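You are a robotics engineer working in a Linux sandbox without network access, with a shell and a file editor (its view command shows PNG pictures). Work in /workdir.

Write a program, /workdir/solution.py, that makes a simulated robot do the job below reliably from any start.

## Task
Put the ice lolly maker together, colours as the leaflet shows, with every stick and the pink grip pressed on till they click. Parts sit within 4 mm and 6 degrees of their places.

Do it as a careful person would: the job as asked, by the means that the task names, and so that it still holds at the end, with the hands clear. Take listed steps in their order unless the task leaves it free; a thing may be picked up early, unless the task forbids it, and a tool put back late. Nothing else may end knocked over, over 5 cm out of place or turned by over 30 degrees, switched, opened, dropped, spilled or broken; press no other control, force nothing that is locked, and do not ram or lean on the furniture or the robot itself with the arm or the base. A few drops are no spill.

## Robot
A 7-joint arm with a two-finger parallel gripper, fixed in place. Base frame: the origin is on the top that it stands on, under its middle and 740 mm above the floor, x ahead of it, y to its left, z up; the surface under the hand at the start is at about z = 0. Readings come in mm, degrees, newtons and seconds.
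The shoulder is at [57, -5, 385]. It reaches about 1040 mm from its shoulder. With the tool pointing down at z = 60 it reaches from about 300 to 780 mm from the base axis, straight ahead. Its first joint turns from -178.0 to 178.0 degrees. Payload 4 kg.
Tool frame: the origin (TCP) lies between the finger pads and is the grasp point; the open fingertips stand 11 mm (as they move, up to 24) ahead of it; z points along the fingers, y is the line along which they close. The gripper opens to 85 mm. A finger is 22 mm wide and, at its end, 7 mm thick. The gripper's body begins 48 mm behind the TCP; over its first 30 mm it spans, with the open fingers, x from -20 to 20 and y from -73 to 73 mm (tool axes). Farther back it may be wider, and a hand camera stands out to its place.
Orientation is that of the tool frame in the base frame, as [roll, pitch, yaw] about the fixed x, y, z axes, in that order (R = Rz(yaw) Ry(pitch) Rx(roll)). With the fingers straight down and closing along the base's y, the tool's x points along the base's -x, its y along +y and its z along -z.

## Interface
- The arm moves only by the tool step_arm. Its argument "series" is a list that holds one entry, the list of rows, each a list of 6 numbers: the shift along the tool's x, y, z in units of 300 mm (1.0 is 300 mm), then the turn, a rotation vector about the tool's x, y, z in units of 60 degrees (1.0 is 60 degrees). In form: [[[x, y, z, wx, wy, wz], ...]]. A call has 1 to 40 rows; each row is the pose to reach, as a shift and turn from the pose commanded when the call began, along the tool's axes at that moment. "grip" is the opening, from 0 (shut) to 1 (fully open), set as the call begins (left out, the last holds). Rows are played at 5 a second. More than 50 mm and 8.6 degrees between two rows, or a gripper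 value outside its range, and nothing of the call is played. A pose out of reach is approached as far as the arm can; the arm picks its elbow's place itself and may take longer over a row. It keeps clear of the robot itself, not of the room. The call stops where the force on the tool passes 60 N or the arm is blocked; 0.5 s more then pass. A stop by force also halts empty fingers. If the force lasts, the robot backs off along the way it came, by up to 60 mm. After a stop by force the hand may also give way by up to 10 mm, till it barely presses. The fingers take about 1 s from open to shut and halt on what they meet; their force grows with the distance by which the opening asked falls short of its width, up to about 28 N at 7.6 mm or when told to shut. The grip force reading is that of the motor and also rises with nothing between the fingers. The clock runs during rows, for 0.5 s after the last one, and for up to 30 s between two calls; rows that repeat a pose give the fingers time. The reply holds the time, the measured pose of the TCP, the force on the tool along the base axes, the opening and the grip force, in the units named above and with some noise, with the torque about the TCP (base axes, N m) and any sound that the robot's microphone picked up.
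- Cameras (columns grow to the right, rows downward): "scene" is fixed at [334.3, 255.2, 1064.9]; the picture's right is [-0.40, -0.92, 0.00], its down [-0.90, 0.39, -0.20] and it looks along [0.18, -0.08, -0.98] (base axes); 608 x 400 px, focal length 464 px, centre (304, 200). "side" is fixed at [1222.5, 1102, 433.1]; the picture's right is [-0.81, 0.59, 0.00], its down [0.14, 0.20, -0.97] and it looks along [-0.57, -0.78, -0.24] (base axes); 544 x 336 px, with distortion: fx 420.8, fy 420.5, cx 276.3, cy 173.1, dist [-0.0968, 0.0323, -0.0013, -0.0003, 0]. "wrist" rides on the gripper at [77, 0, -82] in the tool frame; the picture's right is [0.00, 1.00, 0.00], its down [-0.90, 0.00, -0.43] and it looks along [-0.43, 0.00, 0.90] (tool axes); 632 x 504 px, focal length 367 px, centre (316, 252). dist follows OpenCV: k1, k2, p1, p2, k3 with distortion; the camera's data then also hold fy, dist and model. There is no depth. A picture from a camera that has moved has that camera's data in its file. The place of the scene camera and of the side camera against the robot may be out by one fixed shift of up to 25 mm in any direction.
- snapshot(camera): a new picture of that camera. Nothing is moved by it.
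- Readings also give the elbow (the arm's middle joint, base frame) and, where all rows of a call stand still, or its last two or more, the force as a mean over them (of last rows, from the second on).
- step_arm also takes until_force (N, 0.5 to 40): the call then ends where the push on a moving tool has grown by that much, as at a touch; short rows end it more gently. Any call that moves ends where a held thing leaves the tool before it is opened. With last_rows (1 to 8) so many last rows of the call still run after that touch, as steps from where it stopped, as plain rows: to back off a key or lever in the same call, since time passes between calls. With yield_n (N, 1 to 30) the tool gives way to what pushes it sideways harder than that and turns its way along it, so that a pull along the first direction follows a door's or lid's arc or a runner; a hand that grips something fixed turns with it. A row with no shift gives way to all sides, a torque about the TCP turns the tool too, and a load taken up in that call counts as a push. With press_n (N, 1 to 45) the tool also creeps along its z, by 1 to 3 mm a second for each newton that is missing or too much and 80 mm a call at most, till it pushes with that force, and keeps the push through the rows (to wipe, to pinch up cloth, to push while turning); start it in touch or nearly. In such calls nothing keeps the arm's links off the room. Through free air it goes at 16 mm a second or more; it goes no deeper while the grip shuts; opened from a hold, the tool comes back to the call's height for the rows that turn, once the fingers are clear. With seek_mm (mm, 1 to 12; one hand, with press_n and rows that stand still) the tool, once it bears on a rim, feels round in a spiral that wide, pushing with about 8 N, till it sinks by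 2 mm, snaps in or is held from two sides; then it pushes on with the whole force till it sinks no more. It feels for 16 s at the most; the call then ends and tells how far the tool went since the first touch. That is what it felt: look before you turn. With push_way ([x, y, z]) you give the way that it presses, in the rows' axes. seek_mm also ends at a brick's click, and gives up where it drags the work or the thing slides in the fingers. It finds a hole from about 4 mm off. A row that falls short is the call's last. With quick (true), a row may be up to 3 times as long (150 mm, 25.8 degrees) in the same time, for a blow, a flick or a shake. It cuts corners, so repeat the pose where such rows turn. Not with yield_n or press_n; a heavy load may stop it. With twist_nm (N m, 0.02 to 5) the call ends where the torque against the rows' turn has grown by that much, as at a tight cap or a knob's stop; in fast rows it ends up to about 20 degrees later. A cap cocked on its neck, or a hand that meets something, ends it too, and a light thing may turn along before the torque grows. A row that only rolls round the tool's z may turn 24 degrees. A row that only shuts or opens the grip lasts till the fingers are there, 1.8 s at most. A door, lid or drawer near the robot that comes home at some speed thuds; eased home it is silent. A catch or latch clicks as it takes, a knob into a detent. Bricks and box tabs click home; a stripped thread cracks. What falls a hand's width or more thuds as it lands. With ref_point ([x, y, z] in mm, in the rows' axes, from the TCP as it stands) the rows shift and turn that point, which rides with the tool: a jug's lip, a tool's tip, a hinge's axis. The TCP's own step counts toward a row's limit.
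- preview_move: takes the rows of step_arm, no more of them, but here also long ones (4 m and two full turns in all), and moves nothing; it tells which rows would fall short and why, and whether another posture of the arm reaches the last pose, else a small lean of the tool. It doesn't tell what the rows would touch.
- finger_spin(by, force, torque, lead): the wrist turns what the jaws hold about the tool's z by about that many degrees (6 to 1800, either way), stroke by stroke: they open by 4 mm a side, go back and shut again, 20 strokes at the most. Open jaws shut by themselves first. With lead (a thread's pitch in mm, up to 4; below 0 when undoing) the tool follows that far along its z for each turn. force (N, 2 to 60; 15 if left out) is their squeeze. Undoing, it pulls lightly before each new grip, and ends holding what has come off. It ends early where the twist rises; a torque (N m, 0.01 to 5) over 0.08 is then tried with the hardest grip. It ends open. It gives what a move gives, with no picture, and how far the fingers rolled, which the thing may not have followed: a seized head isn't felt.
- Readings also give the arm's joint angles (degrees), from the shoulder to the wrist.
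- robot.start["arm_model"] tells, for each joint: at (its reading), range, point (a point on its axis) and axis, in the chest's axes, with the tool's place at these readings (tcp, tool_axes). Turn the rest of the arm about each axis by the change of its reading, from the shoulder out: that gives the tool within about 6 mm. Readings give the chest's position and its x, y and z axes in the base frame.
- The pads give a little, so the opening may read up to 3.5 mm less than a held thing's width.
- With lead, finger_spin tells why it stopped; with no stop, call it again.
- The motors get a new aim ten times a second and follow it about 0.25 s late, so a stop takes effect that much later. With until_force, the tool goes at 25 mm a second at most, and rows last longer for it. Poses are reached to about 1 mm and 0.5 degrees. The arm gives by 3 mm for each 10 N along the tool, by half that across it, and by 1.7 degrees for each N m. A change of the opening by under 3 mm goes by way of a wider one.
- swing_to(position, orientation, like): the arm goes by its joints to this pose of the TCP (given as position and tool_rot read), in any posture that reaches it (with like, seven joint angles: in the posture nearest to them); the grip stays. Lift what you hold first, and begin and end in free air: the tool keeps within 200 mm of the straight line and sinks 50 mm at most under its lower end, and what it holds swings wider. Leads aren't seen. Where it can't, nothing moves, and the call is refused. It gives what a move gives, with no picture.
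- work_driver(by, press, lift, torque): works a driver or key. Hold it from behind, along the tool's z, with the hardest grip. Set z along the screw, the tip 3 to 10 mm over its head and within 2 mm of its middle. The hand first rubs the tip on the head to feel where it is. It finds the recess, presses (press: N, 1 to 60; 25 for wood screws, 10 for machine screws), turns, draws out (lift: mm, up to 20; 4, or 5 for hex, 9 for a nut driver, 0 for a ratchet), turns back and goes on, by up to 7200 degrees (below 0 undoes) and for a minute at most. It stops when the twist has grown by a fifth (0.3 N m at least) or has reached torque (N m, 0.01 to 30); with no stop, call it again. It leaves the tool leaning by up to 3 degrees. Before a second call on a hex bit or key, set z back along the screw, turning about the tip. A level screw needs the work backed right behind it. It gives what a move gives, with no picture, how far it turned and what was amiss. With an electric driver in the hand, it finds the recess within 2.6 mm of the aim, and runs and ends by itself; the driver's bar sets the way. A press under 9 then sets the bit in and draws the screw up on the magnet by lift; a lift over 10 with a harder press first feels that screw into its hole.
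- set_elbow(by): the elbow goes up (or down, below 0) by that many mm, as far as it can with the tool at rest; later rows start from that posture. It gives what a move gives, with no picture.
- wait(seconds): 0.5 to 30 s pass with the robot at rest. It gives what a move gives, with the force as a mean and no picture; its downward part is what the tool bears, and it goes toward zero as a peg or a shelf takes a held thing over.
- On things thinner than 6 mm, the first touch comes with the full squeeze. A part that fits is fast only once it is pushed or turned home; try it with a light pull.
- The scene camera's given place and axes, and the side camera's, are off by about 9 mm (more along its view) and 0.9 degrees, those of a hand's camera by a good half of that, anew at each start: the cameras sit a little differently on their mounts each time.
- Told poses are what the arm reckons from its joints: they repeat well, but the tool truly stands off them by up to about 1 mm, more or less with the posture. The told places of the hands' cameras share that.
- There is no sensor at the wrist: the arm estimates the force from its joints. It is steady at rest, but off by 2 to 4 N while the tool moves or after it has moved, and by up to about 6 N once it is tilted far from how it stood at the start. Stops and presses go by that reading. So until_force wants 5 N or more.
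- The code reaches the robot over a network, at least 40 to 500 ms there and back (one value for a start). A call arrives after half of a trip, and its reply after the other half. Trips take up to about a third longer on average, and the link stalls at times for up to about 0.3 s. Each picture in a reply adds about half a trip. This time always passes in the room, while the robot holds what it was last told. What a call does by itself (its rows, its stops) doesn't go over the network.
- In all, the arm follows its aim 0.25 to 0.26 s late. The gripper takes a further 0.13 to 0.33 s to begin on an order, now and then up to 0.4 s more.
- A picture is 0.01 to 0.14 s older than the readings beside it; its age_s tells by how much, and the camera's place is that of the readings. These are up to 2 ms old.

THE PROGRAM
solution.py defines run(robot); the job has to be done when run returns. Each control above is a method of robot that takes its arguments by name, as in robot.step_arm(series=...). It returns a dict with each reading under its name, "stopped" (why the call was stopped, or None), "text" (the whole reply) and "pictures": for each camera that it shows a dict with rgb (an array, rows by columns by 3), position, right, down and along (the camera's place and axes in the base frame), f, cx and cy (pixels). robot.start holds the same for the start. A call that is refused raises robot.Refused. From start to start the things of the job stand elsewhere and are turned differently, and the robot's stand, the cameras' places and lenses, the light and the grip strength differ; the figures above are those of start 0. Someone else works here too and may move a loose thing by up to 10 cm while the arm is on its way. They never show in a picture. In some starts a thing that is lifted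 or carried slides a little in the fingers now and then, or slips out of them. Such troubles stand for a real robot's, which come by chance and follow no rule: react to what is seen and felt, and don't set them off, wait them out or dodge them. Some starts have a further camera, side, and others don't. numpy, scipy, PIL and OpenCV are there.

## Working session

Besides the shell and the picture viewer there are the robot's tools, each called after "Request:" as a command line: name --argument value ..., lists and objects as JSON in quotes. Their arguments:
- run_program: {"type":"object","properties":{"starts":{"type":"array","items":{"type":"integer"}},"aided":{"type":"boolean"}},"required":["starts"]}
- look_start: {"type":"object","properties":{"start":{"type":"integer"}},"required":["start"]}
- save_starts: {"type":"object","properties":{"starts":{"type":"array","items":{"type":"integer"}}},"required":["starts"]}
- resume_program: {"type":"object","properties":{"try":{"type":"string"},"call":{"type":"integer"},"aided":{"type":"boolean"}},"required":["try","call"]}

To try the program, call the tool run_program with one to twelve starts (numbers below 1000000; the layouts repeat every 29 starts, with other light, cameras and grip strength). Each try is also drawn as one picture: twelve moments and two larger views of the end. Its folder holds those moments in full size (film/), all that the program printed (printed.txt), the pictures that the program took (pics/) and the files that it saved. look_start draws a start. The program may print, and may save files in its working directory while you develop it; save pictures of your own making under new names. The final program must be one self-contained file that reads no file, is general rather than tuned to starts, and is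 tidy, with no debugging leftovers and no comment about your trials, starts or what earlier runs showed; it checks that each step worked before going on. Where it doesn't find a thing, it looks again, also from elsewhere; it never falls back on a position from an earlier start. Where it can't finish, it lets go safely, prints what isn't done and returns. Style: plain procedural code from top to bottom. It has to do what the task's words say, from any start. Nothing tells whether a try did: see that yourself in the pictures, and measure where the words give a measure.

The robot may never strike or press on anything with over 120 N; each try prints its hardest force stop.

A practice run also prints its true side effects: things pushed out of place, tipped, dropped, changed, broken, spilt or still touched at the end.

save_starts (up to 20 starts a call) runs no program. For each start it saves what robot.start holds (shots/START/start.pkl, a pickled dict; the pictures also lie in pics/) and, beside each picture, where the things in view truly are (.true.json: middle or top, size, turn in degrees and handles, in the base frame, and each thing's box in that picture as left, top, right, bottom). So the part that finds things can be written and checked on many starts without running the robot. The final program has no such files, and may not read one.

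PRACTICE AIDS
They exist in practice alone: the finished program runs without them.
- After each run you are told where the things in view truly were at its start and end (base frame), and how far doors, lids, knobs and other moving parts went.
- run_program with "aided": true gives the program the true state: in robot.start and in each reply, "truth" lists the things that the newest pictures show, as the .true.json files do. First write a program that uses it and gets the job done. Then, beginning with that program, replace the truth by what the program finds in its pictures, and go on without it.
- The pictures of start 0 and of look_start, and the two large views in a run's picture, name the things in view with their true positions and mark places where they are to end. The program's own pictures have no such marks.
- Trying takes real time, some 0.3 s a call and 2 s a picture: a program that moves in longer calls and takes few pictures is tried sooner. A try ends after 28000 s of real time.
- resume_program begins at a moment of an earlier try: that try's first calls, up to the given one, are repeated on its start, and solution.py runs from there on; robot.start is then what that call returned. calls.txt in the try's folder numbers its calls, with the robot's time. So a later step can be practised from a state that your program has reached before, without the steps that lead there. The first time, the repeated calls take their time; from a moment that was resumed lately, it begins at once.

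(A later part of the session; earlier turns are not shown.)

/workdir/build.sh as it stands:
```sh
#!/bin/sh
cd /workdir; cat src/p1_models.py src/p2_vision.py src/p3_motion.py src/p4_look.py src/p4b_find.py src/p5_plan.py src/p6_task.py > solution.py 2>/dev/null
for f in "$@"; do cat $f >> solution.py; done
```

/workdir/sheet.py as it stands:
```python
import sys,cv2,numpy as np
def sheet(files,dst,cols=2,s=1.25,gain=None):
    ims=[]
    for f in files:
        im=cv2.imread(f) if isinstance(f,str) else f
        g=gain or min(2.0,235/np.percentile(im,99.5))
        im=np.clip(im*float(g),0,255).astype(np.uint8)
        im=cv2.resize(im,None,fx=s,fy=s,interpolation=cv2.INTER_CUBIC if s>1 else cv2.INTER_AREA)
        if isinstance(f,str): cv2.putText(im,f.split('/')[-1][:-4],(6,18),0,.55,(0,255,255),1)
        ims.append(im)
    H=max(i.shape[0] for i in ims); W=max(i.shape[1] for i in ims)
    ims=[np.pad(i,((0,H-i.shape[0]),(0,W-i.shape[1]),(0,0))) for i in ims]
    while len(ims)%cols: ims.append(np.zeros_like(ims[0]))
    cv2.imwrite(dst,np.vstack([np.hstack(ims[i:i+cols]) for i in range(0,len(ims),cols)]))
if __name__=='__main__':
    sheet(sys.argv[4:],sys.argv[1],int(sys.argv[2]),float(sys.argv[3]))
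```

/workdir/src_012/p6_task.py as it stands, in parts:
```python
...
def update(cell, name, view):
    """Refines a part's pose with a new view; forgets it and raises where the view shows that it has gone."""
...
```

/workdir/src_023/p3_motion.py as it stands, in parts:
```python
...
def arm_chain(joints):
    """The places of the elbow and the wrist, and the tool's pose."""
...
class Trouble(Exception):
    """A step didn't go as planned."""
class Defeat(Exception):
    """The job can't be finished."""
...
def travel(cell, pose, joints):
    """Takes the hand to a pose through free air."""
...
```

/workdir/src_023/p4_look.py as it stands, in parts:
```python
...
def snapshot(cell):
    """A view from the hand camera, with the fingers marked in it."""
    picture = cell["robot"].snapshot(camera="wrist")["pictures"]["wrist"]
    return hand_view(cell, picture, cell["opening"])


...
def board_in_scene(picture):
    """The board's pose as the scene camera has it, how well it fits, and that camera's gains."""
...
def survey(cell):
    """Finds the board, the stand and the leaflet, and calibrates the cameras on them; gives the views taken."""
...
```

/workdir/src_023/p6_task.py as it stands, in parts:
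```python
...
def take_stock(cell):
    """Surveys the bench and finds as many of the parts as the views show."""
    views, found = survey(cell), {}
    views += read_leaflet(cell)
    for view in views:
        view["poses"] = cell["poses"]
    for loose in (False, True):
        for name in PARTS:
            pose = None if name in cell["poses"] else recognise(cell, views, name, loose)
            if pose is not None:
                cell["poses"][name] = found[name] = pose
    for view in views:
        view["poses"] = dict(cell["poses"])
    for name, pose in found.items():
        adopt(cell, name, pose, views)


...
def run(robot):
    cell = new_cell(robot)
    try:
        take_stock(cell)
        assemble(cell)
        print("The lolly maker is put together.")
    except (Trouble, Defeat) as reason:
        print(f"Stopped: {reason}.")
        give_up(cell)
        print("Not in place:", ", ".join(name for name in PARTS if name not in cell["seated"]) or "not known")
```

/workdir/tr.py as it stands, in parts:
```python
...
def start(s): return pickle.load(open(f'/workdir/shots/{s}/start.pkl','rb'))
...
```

```bash
cd /workdir && cat src/p3_motion.py src/p4_look.py
```

```text
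# ---------------------------------------------------------------- the arm

SHOULDER = np.array([60.0, 0.0, 385.0])
UPPER_ARM, FOREARM, HAND = 420.8, 314.3, 309.5
JOINT_LOW = np.array([-175, -126, -175, 2, -175, -117, -175])
JOINT_HIGH = np.array([175, 126, 175, 145, 175, 117, 175])
JOINT_COMFORT = np.array([20, 15, 20, 8, 20, 15, 25])
WRIST_BEND = 16
SWIVELS = np.radians(np.arange(-80, 81, 20))
POINT_DOWN = about("x", 180)


def hand_pose(position, heading, lean=0):
    """The hand pointing down, its camera toward the heading and the fingers leaning that way."""
    return shifted(about("z", heading) @ about("y", np.negative(lean)) @ POINT_DOWN, position)


def ball_joint(turns):
    """Both sets of z-y-z angles of rotation matrices, with the last axis reversed as the arm has it."""
    first = np.arctan2(turns[..., 1, 2], turns[..., 0, 2])
    last = -np.arctan2(turns[..., 2, 1], -turns[..., 2, 0])
    bend = np.arccos(np.clip(turns[..., 2, 2], -1, 1))
    return np.stack([first, bend, last], -1), np.stack([first + np.pi, -bend, last + np.pi], -1)


def postures(poses):
    """Joint angles for each pose, each swivel of the elbow and each of four branches; NaN beyond reach."""
    wrist = (poses[:, :3, 3] - HAND * poses[:, :3, 2] - SHOULDER)[:, None]
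    reach = norm(wrist, axis=-1, keepdims=True)
    out = wrist / reach
    above = unit(UP - out[..., 2:] * out)
    side = np.cos(SWIVELS)[:, None] * above + np.sin(SWIVELS)[:, None] * np.cross(out, above)
    rise = np.arccos(np.clip((UPPER_ARM ** 2 + reach ** 2 - FOREARM ** 2) / (2 * UPPER_ARM * reach), -1, 1))
    upper = np.cos(rise) * out + np.sin(rise) * side
    fore = unit(wrist - UPPER_ARM * upper)
    hinge = np.cross(side, out)
    elbow = np.arccos(np.clip((upper * fore).sum(-1, keepdims=True), -1, 1))
    elbow[np.broadcast_to(reach > UPPER_ARM + FOREARM - 4, elbow.shape)] = np.nan
    upper_axes = np.stack([np.cross(hinge, upper), hinge, upper], -1)
    fore_axes = np.stack([np.cross(hinge, fore), hinge, fore], -2)
    hand_axes = fore_axes @ (poses[:, None, :3, :3] * [-1, -1, 1])
    angles = np.stack([np.concatenate([shoulder, elbow, hand * [-1, 1, 1]], -1)
                       for shoulder in ball_joint(upper_axes) for hand in ball_joint(hand_axes)], 2)
    return (np.degrees(angles) + 180) % 360 - 180


def strain(joints):
    """A cost for a straight wrist and for joints near their ends; infinite past them."""
    room = np.minimum(joints - JOINT_LOW, JOINT_HIGH - joints)
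    cost = 6 * np.square(np.maximum(1 - room / JOINT_COMFORT, 0)).sum(-1)
    cost += 2 * np.maximum(1 - abs(joints[..., 5]) / (WRIST_BEND + 4), 0)
    return np.where((room > JOINT_COMFORT / 5).all(-1), cost, np.inf)


def choose_postures(paths, start=None):
    """For each path of poses, the joints along it in the easiest posture, and that posture's cost."""
    count, length = paths.shape[:2]
    every = postures(paths.reshape(-1, 4, 4)).reshape(count, length, len(SWIVELS), 4, 7)
    every = np.nan_to_num(every, nan=1e3)
    chain, jump = [every[:, 0]], 0
    for index in range(1, length):
        steps = abs(every[:, index, :, None] - chain[-1][:, :, :, None]).max(-1)
        chain.append(np.take_along_axis(every[:, index], steps.argmin(-1)[..., None], 2))
        jump = np.maximum(jump, steps.min(-1))
    chain = np.stack(chain, 3)
    cost = strain(chain).max(-1) + np.where(jump > 45, np.inf, np.maximum(jump - 20, 0) / 5)
    cost = cost + 1.5 * np.square(SWIVELS)[:, None] + abs(chain[..., 0, 2]) / 120 + 2 * (chain[..., 0, 5] < 0)
    if start is not None:
        cost = cost + abs(chain[..., 0, :] - start).max(-1) / 120
    best = cost.reshape(count, -1).argmin(1)
    easiest = np.arange(count), best // 4, best % 4
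    return chain[easiest], cost[easiest]


def arm_chain(joints):
    """The places of the elbow and the wrist, and the tool's pose."""
    q = np.moveaxis(joints, -1, 0)
    upper = shifted(about("z", q[0]) @ about("y", q[1]), SHOULDER) @ frame((0, -11.75, 0)) @ about("z", -q[2])
    elbow = upper @ frame((0, 12.8, UPPER_ARM)) @ about("y", q[3])
    wrist = elbow @ about("z", -q[4]) @ frame((0, 0, FOREARM)) @ about("y", q[5])
    return elbow[..., :3, 3], wrist[..., :3, 3], wrist @ about("z", 180 - q[6]) @ frame((0, 0, HAND))


# ---------------------------------------------------------------- moving

class Trouble(Exception):
    """A step didn't go as planned."""


class Defeat(Exception):
    """The job can't be finished."""


def obstacles(cell, without=()):
    """The boxes of everything that is known, but for the things named."""
    boxes = list(ROBOT_FOOT)
    if "board" in cell:
        boxes += placed(cell["board"], BOARD + BENCH) + placed(cell["leaflet"], LEAFLET)
    else:
        boxes.append(block((-2000, 2000), (-2000, 2000), (-200, 0)))
    for name, pose in cell["poses"].items():
        if name not in without:
            boxes += placed(pose, shape_of(name)["boxes"])
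    return boxes


def note(cell, reply, aim):
    """Keeps the readings of a reply and the pose that the arm is now told to hold."""
    tool = frame(reply["position"])
    tool[:3, :3] = Rotation.from_euler("xyz", reply["tool_rot"], degrees=True).as_matrix()
    short = reply["stopped"] or "out of reach" in reply["text"]
    cell.update(tool=tool, aim=tool if short or aim is None else aim, joints=np.array(reply["joint angles"]),
                opening=reply["opening"], force=np.array(reply.get("mean force", reply["wrist_force"])))
    sounds = " ".join(line for line in reply["text"].splitlines() if line.startswith("heard"))
    cell["clicked"] |= "snap" in sounds or "click" in sounds
    cell["popped"] |= "pop" in sounds
    return not short


def move(cell, pose, step=45, rest=1, **options):
    """Moves the tool in a straight line; tells whether it got there without a stop."""
    change = twist(inv(cell["aim"]) @ pose)
    count = int(np.clip(np.ceil(max(norm(change[:3]) / step, norm(change[3:]) / 8)), 1, 40 - rest))
    shares = np.r_[np.arange(1, count + 1) / count, np.ones(rest)]
    rows = np.outer(shares, change / [300, 300, 300, 60, 60, 60])
    return note(cell, cell["robot"].step_arm(series=[rows.tolist()], **options), pose)


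def pause(cell):
    """Lets the fingers and what they may have dropped come to rest."""
    note(cell, cell["robot"].wait(seconds=1), cell["aim"])


def set_fingers(cell, opening):
    move(cell, cell["aim"], rest=0, grip=float(np.clip(opening / FULL_OPENING, 0, 1)))


def hand_and_load(cell):
    """The balls of the hand and of what it holds, in the tool frame."""
    balls = hand_balls(min(cell["opening"], FULL_OPENING))
    if cell["held"]:
        name, pose = cell["held"]
        skin = apply(pose, shape_of(name)["skin"])
        balls = np.vstack([balls, np.c_[skin, np.full(len(skin), skin_radius(name))]])
    return balls


def between(first, last, step):
    return np.linspace(first, last, 2 + int(abs(last - first).max() / step))


def tool_room(cell, tools, boxes):
    """The least clearance of the hand and its load at these poses."""
    balls = hand_and_load(cell)
    return clearance(apply(tools, balls[:, :3]), balls[:, 3], boxes).min()


def legs(cell, first, last):
    """The postures from one to another; with a load, only the wrist's own joint turns while the wrist is straight."""
    def bent(joints, side):
        return np.r_[joints[:5], np.copysign(max(abs(joints[5]), WRIST_BEND), side), joints[6]]

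    if not cell["held"] or abs(last - first).max() < 10:
        return [first, last]
    stops = [first, bent(first, first[5])]
    if first[5] * last[5] < 0:
        middle = first + (last - first) * first[5] / (first[5] - last[5])
        stops += [bent(middle, first[5]), bent(middle, last[5])]
    stops += [bent(last, last[5]), last]
    return [stop for stop, after in zip(stops, stops[1:]) if abs(after - stop).max() > 2] + [last]


def swing_room(cell, first, last, boxes):
    """The least clearance of the hand, its load and the arm as the joints turn evenly."""
    stops = legs(cell, first, last)
    elbow, wrist, tools = arm_chain(np.vstack([between(a, b, 2.5) for a, b in zip(stops, stops[1:])]))
    links = np.linspace(elbow, wrist, 5, axis=1)
    return min(tool_room(cell, tools, boxes), clearance(links, 55, boxes[len(ROBOT_FOOT) - 1:]).min())


def straying(cell, first, last):
    """How far a swing takes the TCP out of the zone from which a load would fall safely on the bench."""
    path = apply(inv(cell["board"]), arm_chain(between(first, last, 5))[2][:, :3, 3])
    return np.maximum(CARRY_ZONE[0] - path, path - CARRY_ZONE[1]).max()


def is_direct(cell, first, last, boxes):
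    """Whether a swing is so near a straight line that the robot has no cause to go another way, and both are clear."""
    tools = arm_chain(between(first, last, 2.5))[2]
    path, line = tools[:, :3, 3], (tools[-1] - tools[0])[:3, 3]
    shares = np.clip((path - path[0]) @ line / (line @ line + 1e-9), 0, 1)
    aside = norm(path - path[0] - np.outer(shares, line), axis=1).max()
    if aside > 80 or path[:, 2].min() < path[[0, -1], 2].min() - 20 or abs(last - first).max() > 120:
        return False
    steps = np.outer(np.linspace(0, 1, len(tools)), twist(inv(tools[0]) @ tools[-1]))
    straight = tools[0] @ frame(steps[:, :3], steps[:, 3:])
    return tool_room(cell, straight, boxes) > min(tool_room(cell, tools, boxes), 25) - 3


def swing(cell, pose, joints, boxes, splits=5):
    """Goes to the pose by the joints, in halves where that isn't direct or is refused."""
    if not splits or is_direct(cell, cell["joints"], joints, boxes):
        orientation = Rotation.from_matrix(pose[:3, :3]).as_euler("xyz", degrees=True)
        try:
            arrived = note(cell, cell["robot"].swing_to(position=pose[:3, 3].tolist(), like=joints.tolist(),
                                                        orientation=orientation.tolist()), pose)
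        except cell["robot"].Refused:
            arrived = None if splits else move(cell, pose)
        if arrived and norm(cell["tool"][:3, 3] - pose[:3, 3]) < 8:
            return
        if arrived is not None:
            cell["aim"] = cell["tool"]
            raise Trouble("the arm stopped on its way")
    middle = (cell["joints"] + joints) / 2
    swing(cell, arm_chain(middle)[2], middle, boxes, splits - 1)
    swing(cell, pose, joints, boxes, splits - 1)


def exits(cell, pose, joints, boxes):
    """Poses behind or above a pose that the hand can slide to, with their joints and how far off they count as."""
    found = [(pose, joints, 0)]
    room = min(tool_room(cell, pose, boxes) - 1, 4)
    slanting = unit(spot(about("z", np.arange(0, 360, 60)), (1, 0, 1)))
    for way, extra in [(-pose[:3, 2], 0), (UP, 1), (unit(UP - pose[:3, 2]), 2)] + [(way, 30) for way in slanting]:
        last = joints
        for distance in (40, 80, 120, 160):
            steps = np.array([shifted(pose, way * (distance - back)) for back in (30, 20, 10, 0)])
            options = np.nan_to_num(postures(steps[-1:]).reshape(-1, 7), nan=1e3)
            cost = abs(options - last).max(1) + strain(options)
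            if cost.min() > 35 or tool_room(cell, steps, boxes) < room:
                break
            last = options[cost.argmin()]
            found.append((steps[-1], last, distance + extra))
    return found


def detours(first, last):
    """Lists of postures to swing through: none, with the shoulder raised, and with the wrist turning in mid-air."""
    def raised(joints, by):
        return [joints - np.sign(joints[1]) * by * np.eye(7)[1]] if by else []

    lifts = [raised((first + last) / 2, by) for by in (0, 12, 24)]
    lifts += [raised(first, a) + raised(last, b) for a, b in ((12, 12), (25, 0), (0, 25), (25, 25), (50, 50))]
    arms = grid(np.arange(-150, 151, 30), (-15, 15, 30), [0], (70, 110))
    arms = arms[np.argsort(abs(arms - first[:4]).max(1) + abs(arms - last[:4]).max(1))]
    return lifts + [[np.r_[arm, first[4:]], np.r_[arm, last[4:]]] for arm in arms]


def find_route(cell, pose, joints, boxes):
    """Where to slide out to, which postures to swing through, and where to slide in from."""
    starts, ends = exits(cell, cell["aim"], cell["joints"], boxes), exits(cell, pose, joints, boxes)
    known = {}

    def fits(first, last, margin, leeway):
        key = first.tobytes(), last.tobytes()
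        if cell["held"] and straying(cell, first, last) > leeway:
            return False
        if key not in known:
            known[key] = swing_room(cell, first, last, boxes)
        return known[key] > margin

    demands = [(22, np.inf), (10, np.inf), (4, np.inf)]
    if cell["held"]:
        needed = max(straying(cell, end, end) for end in (cell["joints"], joints))
        demands = [(margin, max(needed + 20, leeway)) for leeway in (0, 100) for margin in (22, 10)] + demands
    for demand in demands:
        outs, ins = ([way for way in sorted(ways, key=lambda way: way[2]) if fits(way[1], way[1], *demand)]
                     for ways in (starts, ends))
        pairs = sorted(((a, b) for a in outs[:5] + outs[5::5] for b in ins[:5] + ins[5::5]),
                       key=lambda pair: pair[0][2] + pair[1][2])
        for vias in detours(cell["joints"], joints):
            if len(vias) < 2 or fits(*vias, *demand):
                for start, end in pairs:
                    stops = [start[1]] + vias + [end[1]]
                    if all(fits(a, b, *demand) for a, b in zip(stops, stops[1:])):
                        return start, vias, end
    raise Trouble("no clear way for the arm")


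def travel(cell, pose, joints):
    """Takes the hand to a pose through free air."""
    boxes = obstacles(cell)
    start, vias, end = find_route(cell, pose, joints, boxes)
    if start[2] and not move(cell, start[0], rest=0):
        raise Trouble("the hand stopped as it rose")
    stops = [cell["joints"]]
    for via in vias + [end[1]]:
        stops += legs(cell, stops[-1], via)[1:]
    for stop in stops[1:-1]:
        swing(cell, arm_chain(stop)[2], stop, boxes)
    swing(cell, end[0], end[1], boxes)
    if end[2] and not move(cell, pose, step=30):
        raise Trouble("the hand stopped as it came down")


# ---------------------------------------------------------------- looking round

def marks(patches, spacing):
    """Sample points of flat patches, each with a row of scores for the colour classes seen there."""
    points, scores = [], []
    random = np.random.default_rng(0)
    for pose, x, y, fitting, clashing in patches:
        count = int(np.ceil((x[1] - x[0]) * (y[1] - y[0]) / spacing ** 2))
        points.append(apply(pose, np.c_[random.uniform(*x, count), random.uniform(*y, count), np.zeros(count)]))
        row = [(name in fitting) - (name in clashing) for name in LABELS]
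        scores.append(np.tile(row, (count, 1)))
    return np.vstack(points), np.vstack(scores)


def board_marks(spacing):
    def level(z):
        return frame((0, 0, z))

    top = [((-415, 415), (-140, -110)), ((-125, 130), (25, 140)), ((305, 415), (-110, 140)), ((130, 305), (115, 140)),
           ((-135, -115), (-110, 20)), ((115, 135), (-110, 20))]
    round_it = [((-415, 415), (-175, -145)), ((-415, 415), (145, 165)), ((420, 450), (-140, 140)),
                ((-450, -420), (-140, 140))]
    return marks([(level(20), x, y, ["walnut"], NEUTRAL + ("oak",)) for x, y in top]
                 + [(level(0), x, y, ["oak"], ["walnut"]) for x, y in round_it]
                 + [(level(24), (-108, 108), (-115, 11), NEUTRAL + ("pale",), WOOD),
                    (level(50), (-250, -135), (-105, 125), NEUTRAL, WOOD),
                    (level(80), (140, 295), (-88, 108), NEUTRAL, WOOD),
                    (level(24), (-405, -280), (-70, 110), ["pale"], NEUTRAL)], spacing)


def rack_marks():
    """Points just inside and just outside the racks' rims."""
    points, scores = [], []
    row = np.array([name in NEUTRAL for name in LABELS], float)
    for ring in SHAPES["racks"]["rims"]:
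        for first, last in zip(ring, np.roll(ring, -1, 0)):
            line = np.linspace(first, last, 2 * int(norm(last - first) / 8) + 1)[1::2]
            for inward in (3, 8, -3, -8):
                points.append(line + inward * np.cross(UP, unit(last - first)))
                scores.append(np.tile(np.sign(inward) * row, (len(line), 1)))
    return np.vstack(points), np.vstack(scores)


def leaflet_marks():
    inside = [((-210, 210), (0, 25)), ((-210, -185), (25, 200)), ((185, 210), (25, 200))]
    outside = [((-235, -210), (0, 120)), ((210, 235), (0, 120)), ((-235, 235), (-25, 0))]
    drawing = FROM_ABOVE, (-54, 54), (-33, 33), COLOURS + ("pale", "pink"), NEUTRAL + WOOD
    return marks([(LEAFLET_FACE, x, y, NEUTRAL, WOOD) for x, y in inside]
                 + [(LEAFLET_FACE, x, y, WOOD, NEUTRAL) for x, y in outside] + 2 * [drawing], 11)


def best_match(views, samples, centre, xs, ys, headings):
    """The pose round the centre at which the samples fit the views best, and its mean score."""
    points, scores = samples
    offsets = grid(xs, ys, [0]) @ centre[:3, :3].T
    best = -np.inf, centre
    for heading in headings:
        pose = centre @ about("z", heading)
        places = (apply(pose, points) + offsets[:, None]).astype(np.float32)
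        total = sum(scores[np.arange(len(points)), labels_at(view, project(view, places)[0])].mean(1)
                    for view in views)
        if total.max() > best[0]:
            best = total.max(), shifted(pose, offsets[total.argmax()])
    return best[1], best[0]


def span(reach, step):
    return np.arange(-reach, reach + step / 2, step)


def white_balance(view, board):
    """The gains that make the stand white."""
    points = apply(board @ STAND_ON_BOARD, grid(span(80, 8), span(40, 8), [4]))
    pixels = project(view, points)[0]
    colours = np.stack([lookup(view["picture"]["rgb"][..., k], pixels) for k in range(3)], -1).astype(float)
    plain = (colours.min(1) > np.maximum(0.75 * colours.max(1), 40)) & (colours.max(1) < 250)
    if plain.sum() < 30:
        return np.ones(3)
    white = np.median(colours[plain] / colours[plain].mean(1, keepdims=True), 0)
    return np.array([0.985, 1.005, 1.01]) / white


def snapshot(cell):
    """A view from the hand camera, with the fingers marked in it."""
    picture = cell["robot"].snapshot(camera="wrist")["pictures"]["wrist"]
    return hand_view(cell, picture, cell["opening"])


def hand_view(cell, picture, opening):
    view = make_view(picture, cell["gains"], cell["mount_error"])
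    view.update(tool=view["told"] @ inv(cell["mount"]), opening=opening, poses=dict(cell["poses"]))
    cover_fingers(view, view["tool"], opening)
    return view


def scene_view(cell):
    picture = cell["robot"].snapshot(camera="scene")["pictures"]["scene"]
    return dict(make_view(picture, cell["scene_gains"], cell["scene_error"]), poses=dict(cell["poses"]))


def viewpoint(cell, point, distance, earlier=(), new_heading=False, things=None, slant=0, facing=0 * UP):
    """Poses and joints from which the hand camera sees the point well at a slant, and unlike the earlier views."""
    choices = grid(np.arange(0, 360, 15), (-20, -5, 10, 25, 40, 55), (distance, distance + 50, distance + 100))
    poses = hand_pose((0, 0, 0), choices[:, 0], choices[:, 1])
    cameras = poses @ cell["mount"]
    sight = cameras[:, :3, :3] @ unit(np.array([0, -0.14, 1]))
    poses = shifted(poses, point - sight * choices[:, 2:] - cameras[:, :3, 3])
    joints, cost = choose_postures(poses[:, None], cell["joints"])
    cost += (choices[:, 2] - distance) / 40 + 12 * sight @ facing
    cost += (18 if slant else 6) * (1 - np.cos(np.arccos(-sight[:, 2]) - np.radians(slant)))
    for view in earlier:
        angle = np.degrees(np.arccos(np.clip(sight @ unit(point - view["camera"][:3, 3]), -1, 1)))
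        cost += np.maximum(35 - angle, 0) / 7
        if new_heading:
            cost += 2.5 * np.maximum(poses[:, :3, 1] @ view["tool"][:3, 1] + 0.3, 0)
    balls, boxes = hand_and_load(cell), obstacles(cell)
    cost[clearance(apply(poses, balls[:, :3]), balls[:, 3], boxes) < 32] = np.inf
    cost[poses[:, 2, 3] < cell["lowest_look"]] = np.inf
    if things is not None:
        blockers = obstacles(cell, things[0])
        for index in np.argsort(cost)[:60]:
            eye = (poses[index] @ cell["mount"])[:3, 3]
            cost[index] += 12 * hidden(things[1], eye, blockers).mean() - 12
    order = [index for index in np.argsort(cost)[:4] if np.isfinite(cost[index])]
    return [(poses[index], joints[index, 0]) for index in order]


def look(cell, point, distance, earlier=(), **options):
    """Goes to where the point can be seen and takes a picture."""
    for pose, joints in viewpoint(cell, point, distance, earlier, **options):
        try:
            travel(cell, pose, joints)
        except Trouble:
            continue
        return snapshot(cell)
    raise Trouble("no place to look from")


def calibrate(cell, views, reaches):
    """Fits the board's pose and the hand camera's mounting error to the racks; gives the share of edges that fit."""
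    spread = np.array([50, 50, 0.5, 0.02, 0.02, 10, 5, 5, 5, 0.6, 0.6, 0.6])
    neutral = [LABEL[name] for name in NEUTRAL]
    blockers = placed(cell["board"] @ STAND_ON_BOARD, SHAPES["stand"]["boxes"])
    for name, pose in cell["poses"].items():
        blockers += placed(pose, shape_of(name)["boxes"])
    for reach in reaches:
        rows, errors = [], []
        for view in views:
            view["camera"] = view["told"] @ cell["mount_error"]
            points, error, slopes = edge_errors(view, SHAPES["racks"], cell["board"], blockers, neutral, reach)
            rows.append(np.c_[twist_rows(points, slopes, cell["board"]), -twist_rows(points, slopes, view["camera"])])
            errors.append(error)
        rows, errors = np.vstack(rows), np.concatenate(errors)
        drift = np.r_[0, 0, cell["board"][2, 3], twist(inv(level_pose(cell["board"])) @ cell["board"])[3:5], 0,
                      twist(cell["mount_error"])]
        step = robust_step(rows, errors, max(0.5, reach / 4), drift, spread)
        cell["board"] = cell["board"] @ frame(step[:3], step[3:6])
        cell["mount_error"] = cell["mount_error"] @ frame(step[6:9], step[9:])
    for view in views:
        view["camera"] = view["told"] @ cell["mount_error"]
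    errors = np.concatenate([colour_border(view, *outline(view, SHAPES["racks"], cell["board"], blockers)[1:3],
                                           neutral, 1) for view in views])
    return np.isfinite(errors).sum() / max(len(errors), 100)


def place_board(cell, views):
    """Refines the board's pose, and matches it afresh where that doesn't fit."""
    if calibrate(cell, views, (10, 7, 5, 3)) < 0.55 or len(views) == 1:
        cell["mount_error"] = np.eye(4)
        for view in views:
            view["camera"] = view["told"]
        board = shifted(level_pose(cell["board"]), -cell["board"][2, 3] * UP)
        cell["board"], _ = best_match(views, rack_marks(), board, span(68, 4), span(68, 4), span(3, 1.5))
        calibrate(cell, views, (14, 10, 7, 5, 3))


def level_pose(pose):
    """The upright pose with the same position and heading."""
    return frame(pose[:3, 3], (0, 0, np.degrees(np.arctan2(pose[1, 0], pose[0, 0]))))


def board_in_scene(picture):
    """The board's pose as the scene camera has it, how well it fits, and that camera's gains."""
    view = make_view(picture)
    middle = unproject(view, view["centre"][None], 0)[0]
    board, _ = best_match([view], board_marks(36), frame(middle), span(450, 22.5), span(450, 22.5), range(0, 360, 6))
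    gains = white_balance(view, board)
    board, score = best_match([make_view(picture, gains)], board_marks(12), board, span(24, 4), span(24, 4), span(6, 1))
    return board, score, gains


def find_leaflet(cell, views):
    """Matches the leaflet's edges and its drawing behind the board."""
    samples, behind = leaflet_marks(), cell["board"] @ frame((-30, 290, 0))
    rough, _ = best_match(views, samples, behind, span(220, 20), span(80, 10), span(20, 5))
    cell["leaflet"], _ = best_match(views, samples, rough, span(16, 4), span(10, 2.5), span(4, 1))


def survey(cell):
    """Finds the board, the stand and the leaflet, and calibrates the cameras on them; gives the views taken."""
    picture = cell["robot"].start["pictures"]["scene"]
    board, score, gains = board_in_scene(picture)
    for turn in (-40, 80):
        if score > 0.4:
            break
        aside = np.array([cell["joints"][0] + turn, 0, 0, 95, 0, 80, cell["joints"][6]])
        travel(cell, arm_chain(aside)[2], aside)
        again = cell["robot"].snapshot(camera="scene")["pictures"]["scene"]
        board, score, gains, picture = max([(board, score, gains, picture), (*board_in_scene(again), again)],
                                           key=lambda found: found[1])
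    if score < 0.2:
        raise Trouble("the drying board isn't in sight")
    cell.update(board=board, scene_gains=gains)
    find_leaflet(cell, [make_view(picture, gains)])
    cell["poses"][STAND] = board @ STAND_ON_BOARD

    first = look(cell, spot(board, (0, -20, 50)), 370)
    cell["board"], _ = best_match([first], board_marks(10), board, span(60, 4), span(60, 4), span(4, 1))
    cell["gains"] = white_balance(first, cell["board"])
    cell["poses"].clear()
    views = [hand_view(cell, first["picture"], first["opening"])]
    place_board(cell, views)
    cell["leaflet"] = cell["board"] @ inv(board) @ cell["leaflet"]
    for x, y, fresh in ((-250, 10, True), (-220, 10, False), (0, 50, False), (250, 10, True), (310, 0, False)):
        point = spot(cell["board"], (x, y, 50))
        views.append(look(cell, point, 310, views[:1] if x == 0 else views[-1:], new_heading=not fresh))
        place_board(cell, views)
    if calibrate(cell, views, (4, 3, 2, 2, 2)) < 0.45:
        raise Trouble("the hand camera's pictures don't fit the racks")
    cell["scene_error"] = inv(told_camera(picture)) @ cell["board"] @ inv(board) @ told_camera(picture)
    cell["overview"] = views + [make_view(picture, gains, cell["scene_error"])]
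    find_leaflet(cell, cell["overview"])
    cell["poses"][STAND] = fit_pose(views, STAND, cell["board"] @ STAND_ON_BOARD, [], (2, 2, 2),
                                    (1, 1, 0.1, 0.03, 0.03, 0.5))
    cell["lowest_look"] = 0
    return views


def plan_in(cell, view):
    """The deck's holes by their colours as the leaflet shows them from above, or None if the view leaves a doubt."""
    spots = [(np.eye(4), (x - 10, x + 10), (y - 4.5, y + 4.5), COLOURS, NEUTRAL + ("pale",))
             for x, y in FROM_ABOVE_SCALE * DECK_HOLES]
    middle = [(np.eye(4), x, (-11, 11), ["pale"], COLOURS + NEUTRAL) for x in ((-52, -24), (24, 52))]
    middle.append((np.eye(4), (-17, 17), (-3, 3), ["pink"], COLOURS + NEUTRAL))
    picture, score = best_match([view], marks(spots + middle, 2), cell["leaflet"] @ FROM_ABOVE,
                                span(40, 2), span(30, 2), span(4, 2))
    plan = {}
    for hole, patch in zip(DECK_HOLES, spots):
        labels = labels_at(view, project(view, apply(picture, marks([patch], 1)[0]))[0])
        plan.update({colour: hole for colour in COLOURS if np.mean(labels == LABEL[colour]) > 0.5})
    return plan if len(plan) == len(COLOURS) and score > 0.5 else None


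def read_leaflet(cell):
    """Looks at the leaflet until it has read which colour goes where; gives the views taken."""
    views = []
    for distance, slant in ((280, 50), (240, 35), (330, 60), (220, 50), (300, 20)):
        picture = cell["leaflet"] @ FROM_ABOVE
        things = [], apply(picture, np.c_[FROM_ABOVE_SCALE * DECK_HOLES, np.full(len(DECK_HOLES), 12)])
        views.append(look(cell, picture[:3, 3], distance, views, things=things, slant=slant, facing=picture[:3, 2]))
        cell["plan"] = plan_in(cell, views[-1])
        if cell["plan"]:
            return views
        find_leaflet(cell, cell["overview"] + views)
    raise Defeat("the leaflet can't be read")


def new_cell(robot):
    """All that the program knows; the rest is added as it is seen."""
    cell = dict(robot=robot, poses={}, views={}, last_seen={}, sought=set(), tried=[], seated={STAND}, held=None,
                clicked=False, popped=False, lowest_look=215, gains=np.ones(3), mount_error=np.eye(4))
    note(cell, robot.start, None)
    cell["mount"] = inv(cell["tool"]) @ told_camera(robot.start["pictures"]["wrist"])
    return cell
```

```bash
cd /workdir && cat t_scene.py; ls shots | tr '\n' ' '; ls runs | tail -30
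```

```text
from dv import *
import tr,time
for s in range(29):
    d=tr.start(s); t=time.time(); B,sc,g=board_in_scene(d['pictures']['scene']); c,y=tr.board(s)
    cell=dict(board=B); find_leaflet(cell,[make_view(d['pictures']['scene'],g)]); lf=tr.truth(s).get('lolly leaflet')
    Bt=frame((*c,0),(0,0,y)); le=twist(inv(inv(Bt)@frame((*lf['centre'][:2],0),(0,0,lf['yaw'])))@inv(B)@cell['leaflet'])[[0,1,5]] if lf else ''
    print(s,twist(inv(Bt)@B)[[0,1,5]],round(sc,2),g,le,round(time.time()-t,1))
q=np.array(tr.start(0)['joint angles']); T=arm_chain(q)[2]; print(T); J,c=choose_postures(T[None,None]); print(J,c,arm_chain(J[0,0])[2])
0 1 10 11 12 13 14 15 16 17 18 19 2 20 200 201 202 203 204 205 206 207 208 209 21 210 211 212 213 214 215 216 217 218 219 22 23 24 25 26 27 28 3 4 5 6 7 8 9 021_start36
021_start41
021_start61
021_start76
021_start79
021_start83
022_start101
022_start102
022_start104
022_start106
022_start107
022_start87
022_start88
022_start89
022_start92
022_start95
022_start96
022_start97
023_start100
023_start110
023_start111
023_start112
023_start113
023_start114
023_start115
023_start118
023_start90
023_start91
023_start94
023_start99
```

```bash
cd /workdir && export OMP_NUM_THREADS=1 OPENBLAS_NUM_THREADS=1 && sed -e 's/range(29)/range(200,220)/' t_scene.py | head -7 > t_scene2.py && cat dv.py | head -30 && timeout 560 python3 t_scene2.py
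```

```text
"offline helpers for the solution"
import sys,json,glob,importlib,pickle; sys.path.insert(0,'/workdir')
from solution import *
import solution as S
from sheet import sheet
STEPS=PARTS; PLAN=dict(zip(COLOURS,DECK_HOLES))
def seat_of(n): return carrier_of(n),frame((*PLAN.get(colour_of(n),(0,0)),SEAT_HEIGHT[kind_of(n)]))
np.set_printoptions(suppress=True,precision=2,linewidth=200)
def pic(f):
    j=json.load(open(f[:-4]+'.json')); j={k:np.array(v) if isinstance(v,list) else v for k,v in j.items()}; j['rgb']=cv2.imread(f)[:,:,::-1].copy(); return j
PAL=np.array([(0,0,0),(0,0,255),(0,140,255),(0,255,255),(0,200,0),(255,60,0),(200,0,140),(200,130,255),(255,230,130),(120,120,120),(255,255,255),(20,45,80),(90,150,170),(60,60,0),(128,0,128)],np.uint8)
def labim(v): return PAL[v['labels']]
def bgr(v,g=1.5): return np.ascontiguousarray(np.clip(v['rgb'][:,:,::-1]*g,0,255).astype(np.uint8))
def draw(v,items,s=1.25,box=None,g=1.5,blockers=()):
    im=bgr(v,g); x0,y0,x1,y1=box or (0,0,im.shape[1],im.shape[0])
    im=cv2.resize(im[y0:y1,x0:x1],None,fx=s,fy=s,interpolation=cv2.INTER_CUBIC)
    for sh,T in items:
        P,px,n,cr=outline(v,sh,T,list(blockers),3,True)
        for q in px: cv2.circle(im,(int((q[0]+.5-x0)*s*16-8),int((q[1]+.5-y0)*s*16-8)),10,(255,255,0),-1,cv2.LINE_AA,4)
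    return im
a=np.radians(25.5); MOUNT=frame((77,0.3,-81.6)); MOUNT[:3,:3]=np.array([[0,1,0],[-np.cos(a),0,-np.sin(a)],[-np.sin(a),0,np.cos(a)]]).T

class FakeRobot:
    class Refused(Exception): pass
def load_survey(s):
    d=pickle.load(open(f'/workdir/surveys2/{s}.pkl','rb'))
    cell=d['cell']; cell['robot']=None; cell.update(seated={STAND},tried=[],views={},last_seen={},sought=set(),plan=PLAN)
    views=[hand_view(cell,v['picture'],v['opening']) for v in d['views']]
    return cell,views,d['scene']
def show_part(views,name,pose,f='v/a.png',half=70,s=2,centre=None):
200 [14.76 18.93 -0.  ] 0.64 [1.02 0.99 0.99] [ 0.02 -2.29 -1.  ] 1.6
201 [-2.97 -4.94  1.  ] 0.64 [1.02 0.99 0.99]  1.5
202 [-18.    17.57   1.  ] 0.58 [1.   0.98 1.02]  1.4
203 [16.6  14.03 -0.  ] 0.67 [0.96 0.99 1.06]  1.6
204 [-8.27  6.2  -0.  ] 0.63 [1.03 0.98 0.99]  1.4
205 [-4.16 10.05 -1.  ] 0.46 [1.02 0.98 1.  ]  1.6
206 [-14.   -21.69  -0.  ] 0.64 [0.97 1.   1.03]  1.4
207 [14.91 12.11 -0.  ] 0.67 [1.07 0.98 0.96] [-4.01 -1.79  0.  ] 1.5
208 [12.15 25.35 -0.  ] 0.63 [1.03 1.   0.97] [ 0.93 -1.82 -1.  ] 1.4
209 [16.99 16.76 -1.  ] 0.63 [1.03 1.   0.97]  1.5
210 [-13.45   4.38   1.  ] 0.61 [0.98 1.01 1.01] [ 6.82  1.28 -3.  ] 1.5
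211 [-16.71  21.64   0.  ] 0.65 [1.   0.97 1.03]  1.4
212 [  6.88 -20.82   1.  ] 0.61 [1.01 0.99 1.01]  1.3
213 [-13.6    0.61   0.  ] 0.66 [1.01 0.98 1.  ]  1.5
214 [-10.43  29.57  -0.  ] 0.71 [0.93 1.   1.09] [-1.25  1.05 -1.  ] 1.3
215 [-5.57 23.91 -3.  ] 0.59 [0.94 0.99 1.07] [-16.35  11.12   1.  ] 1.4
216 [14.47  4.14  0.  ] 0.64 [0.99 1.   1.  ] [-0.81  0.61 -1.  ] 1.4
217 [ 1.82 49.89  1.  ] 0.58 [1.05 0.98 0.98]  1.4
218 [20.37 -5.57 -1.  ] 0.61 [1.   0.98 1.02]  1.4
219 [-0.3  22.36 -0.  ] 0.65 [0.97 0.98 1.06]  1.5
```

```bash
cd /workdir && python3 - <<'EOF'
import re
p='src/p4_look.py'; s=open(p).read()
old=s[s.index('def survey(cell):'):s.index('    cell.update(board=board, scene_gains=gains)')]
new='''def survey(cell, picture, least_score):
    """Finds the board, the stand and the leaflet, and calibrates the cameras on them; gives the views taken."""
    board, score, gains = board_in_scene(picture)
    if score < least_score:
        raise Trouble("the drying board isn't in sight")
'''
s=s.replace(old,new)
s=s.replace('''    cell.update(board=board, scene_gains=gains)
''','''    cell.update(board=board, scene_gains=gains, gains=np.ones(3), mount_error=np.eye(4))
''')
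s=s.replace('''                clicked=False, popped=False, lowest_look=215, gains=np.ones(3), mount_error=np.eye(4))''','''                clicked=False, popped=False, lowest_look=215)''')
s=s.replace('''def plan_in(cell, view):''','''def get_bearings(cell):
    """Surveys the bench; where that fails, swings the arm aside and begins again with a new scene picture."""
    picture, home = cell["robot"].start["pictures"]["scene"], cell["joints"]
    for turn, least_score in ((0, 0.4), (-40, 0.4), (40, 0.3), (-40, 0.2)):
        try:
            if turn:
                aside = np.array([np.clip(home[0] + turn, -150, 150), 0, 0, 95, 0, 80, home[6]])
                travel(cell, arm_chain(aside)[2], aside)
                picture = cell["robot"].snapshot(camera="scene")["pictures"]["scene"]
            return survey(cell, picture, least_score)
        except Trouble as trouble:
            print(f"Looking again: {trouble}.")
    raise Defeat("the lolly maker's parts can't be made out")


def plan_in(cell, view):''')
open(p,'w').write(s)
p='src/p6_task.py'; s=open(p).read()
s=s.replace('views, found = survey(cell), {}','views, found = get_bearings(cell), {}')
s=s.replace('except (Trouble, Defeat) as reason:','except (Trouble, Defeat, robot.Refused) as reason:')
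open(p,'w').write(s)
EOF
diff -r src src_023; grep -n "survey\|mount_error\|\"gains\"" dbg.py drop.py fake.py src/p4b_find.py src/p5_plan.py src/p6_task.py src/p3_motion.py
```

```text
diff -r src/p4_look.py src_023/p4_look.py
201c201
< def survey(cell, picture, least_score):
---
> def survey(cell):
202a203
>     picture = cell["robot"].start["pictures"]["scene"]
204c205,213
<     if score < least_score:
---
>     for turn in (-40, 80):
>         if score > 0.4:
>             break
>         aside = np.array([cell["joints"][0] + turn, 0, 0, 95, 0, 80, cell["joints"][6]])
>         travel(cell, arm_chain(aside)[2], aside)
>         again = cell["robot"].snapshot(camera="scene")["pictures"]["scene"]
>         board, score, gains, picture = max([(board, score, gains, picture), (*board_in_scene(again), again)],
>                                            key=lambda found: found[1])
>     if score < 0.2:
206c215
<     cell.update(board=board, scene_gains=gains, gains=np.ones(3), mount_error=np.eye(4))
---
>     cell.update(board=board, scene_gains=gains)
232,246d240
< def get_bearings(cell):
<     """Surveys the bench; where that fails, swings the arm aside and begins again with a new scene picture."""
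<     picture, home = cell["robot"].start["pictures"]["scene"], cell["joints"]
<     for turn, least_score in ((0, 0.4), (-40, 0.4), (40, 0.3), (-40, 0.2)):
<         try:
<             if turn:
<                 aside = np.array([np.clip(home[0] + turn, -150, 150), 0, 0, 95, 0, 80, home[6]])
<                 travel(cell, arm_chain(aside)[2], aside)
<                 picture = cell["robot"].snapshot(camera="scene")["pictures"]["scene"]
<             return survey(cell, picture, least_score)
<         except Trouble as trouble:
<             print(f"Looking again: {trouble}.")
<     raise Defeat("the lolly maker's parts can't be made out")
< 
< 
279c273
<                 clicked=False, popped=False, lowest_look=215)
---
>                 clicked=False, popped=False, lowest_look=215, gains=np.ones(3), mount_error=np.eye(4))
diff -r src/p6_task.py src_023/p6_task.py
37c37
<     views, found = get_bearings(cell), {}
---
>     views, found = survey(cell), {}
517c517
<     except (Trouble, Defeat, robot.Refused) as reason:
---
>     except (Trouble, Defeat) as reason:
dbg.py:75:_wrap('take_stock', lambda r, c: _say('stock; missing', [n for n in PARTS if n not in c['poses']], twist(c['mount_error']).round(1).tolist()))
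```

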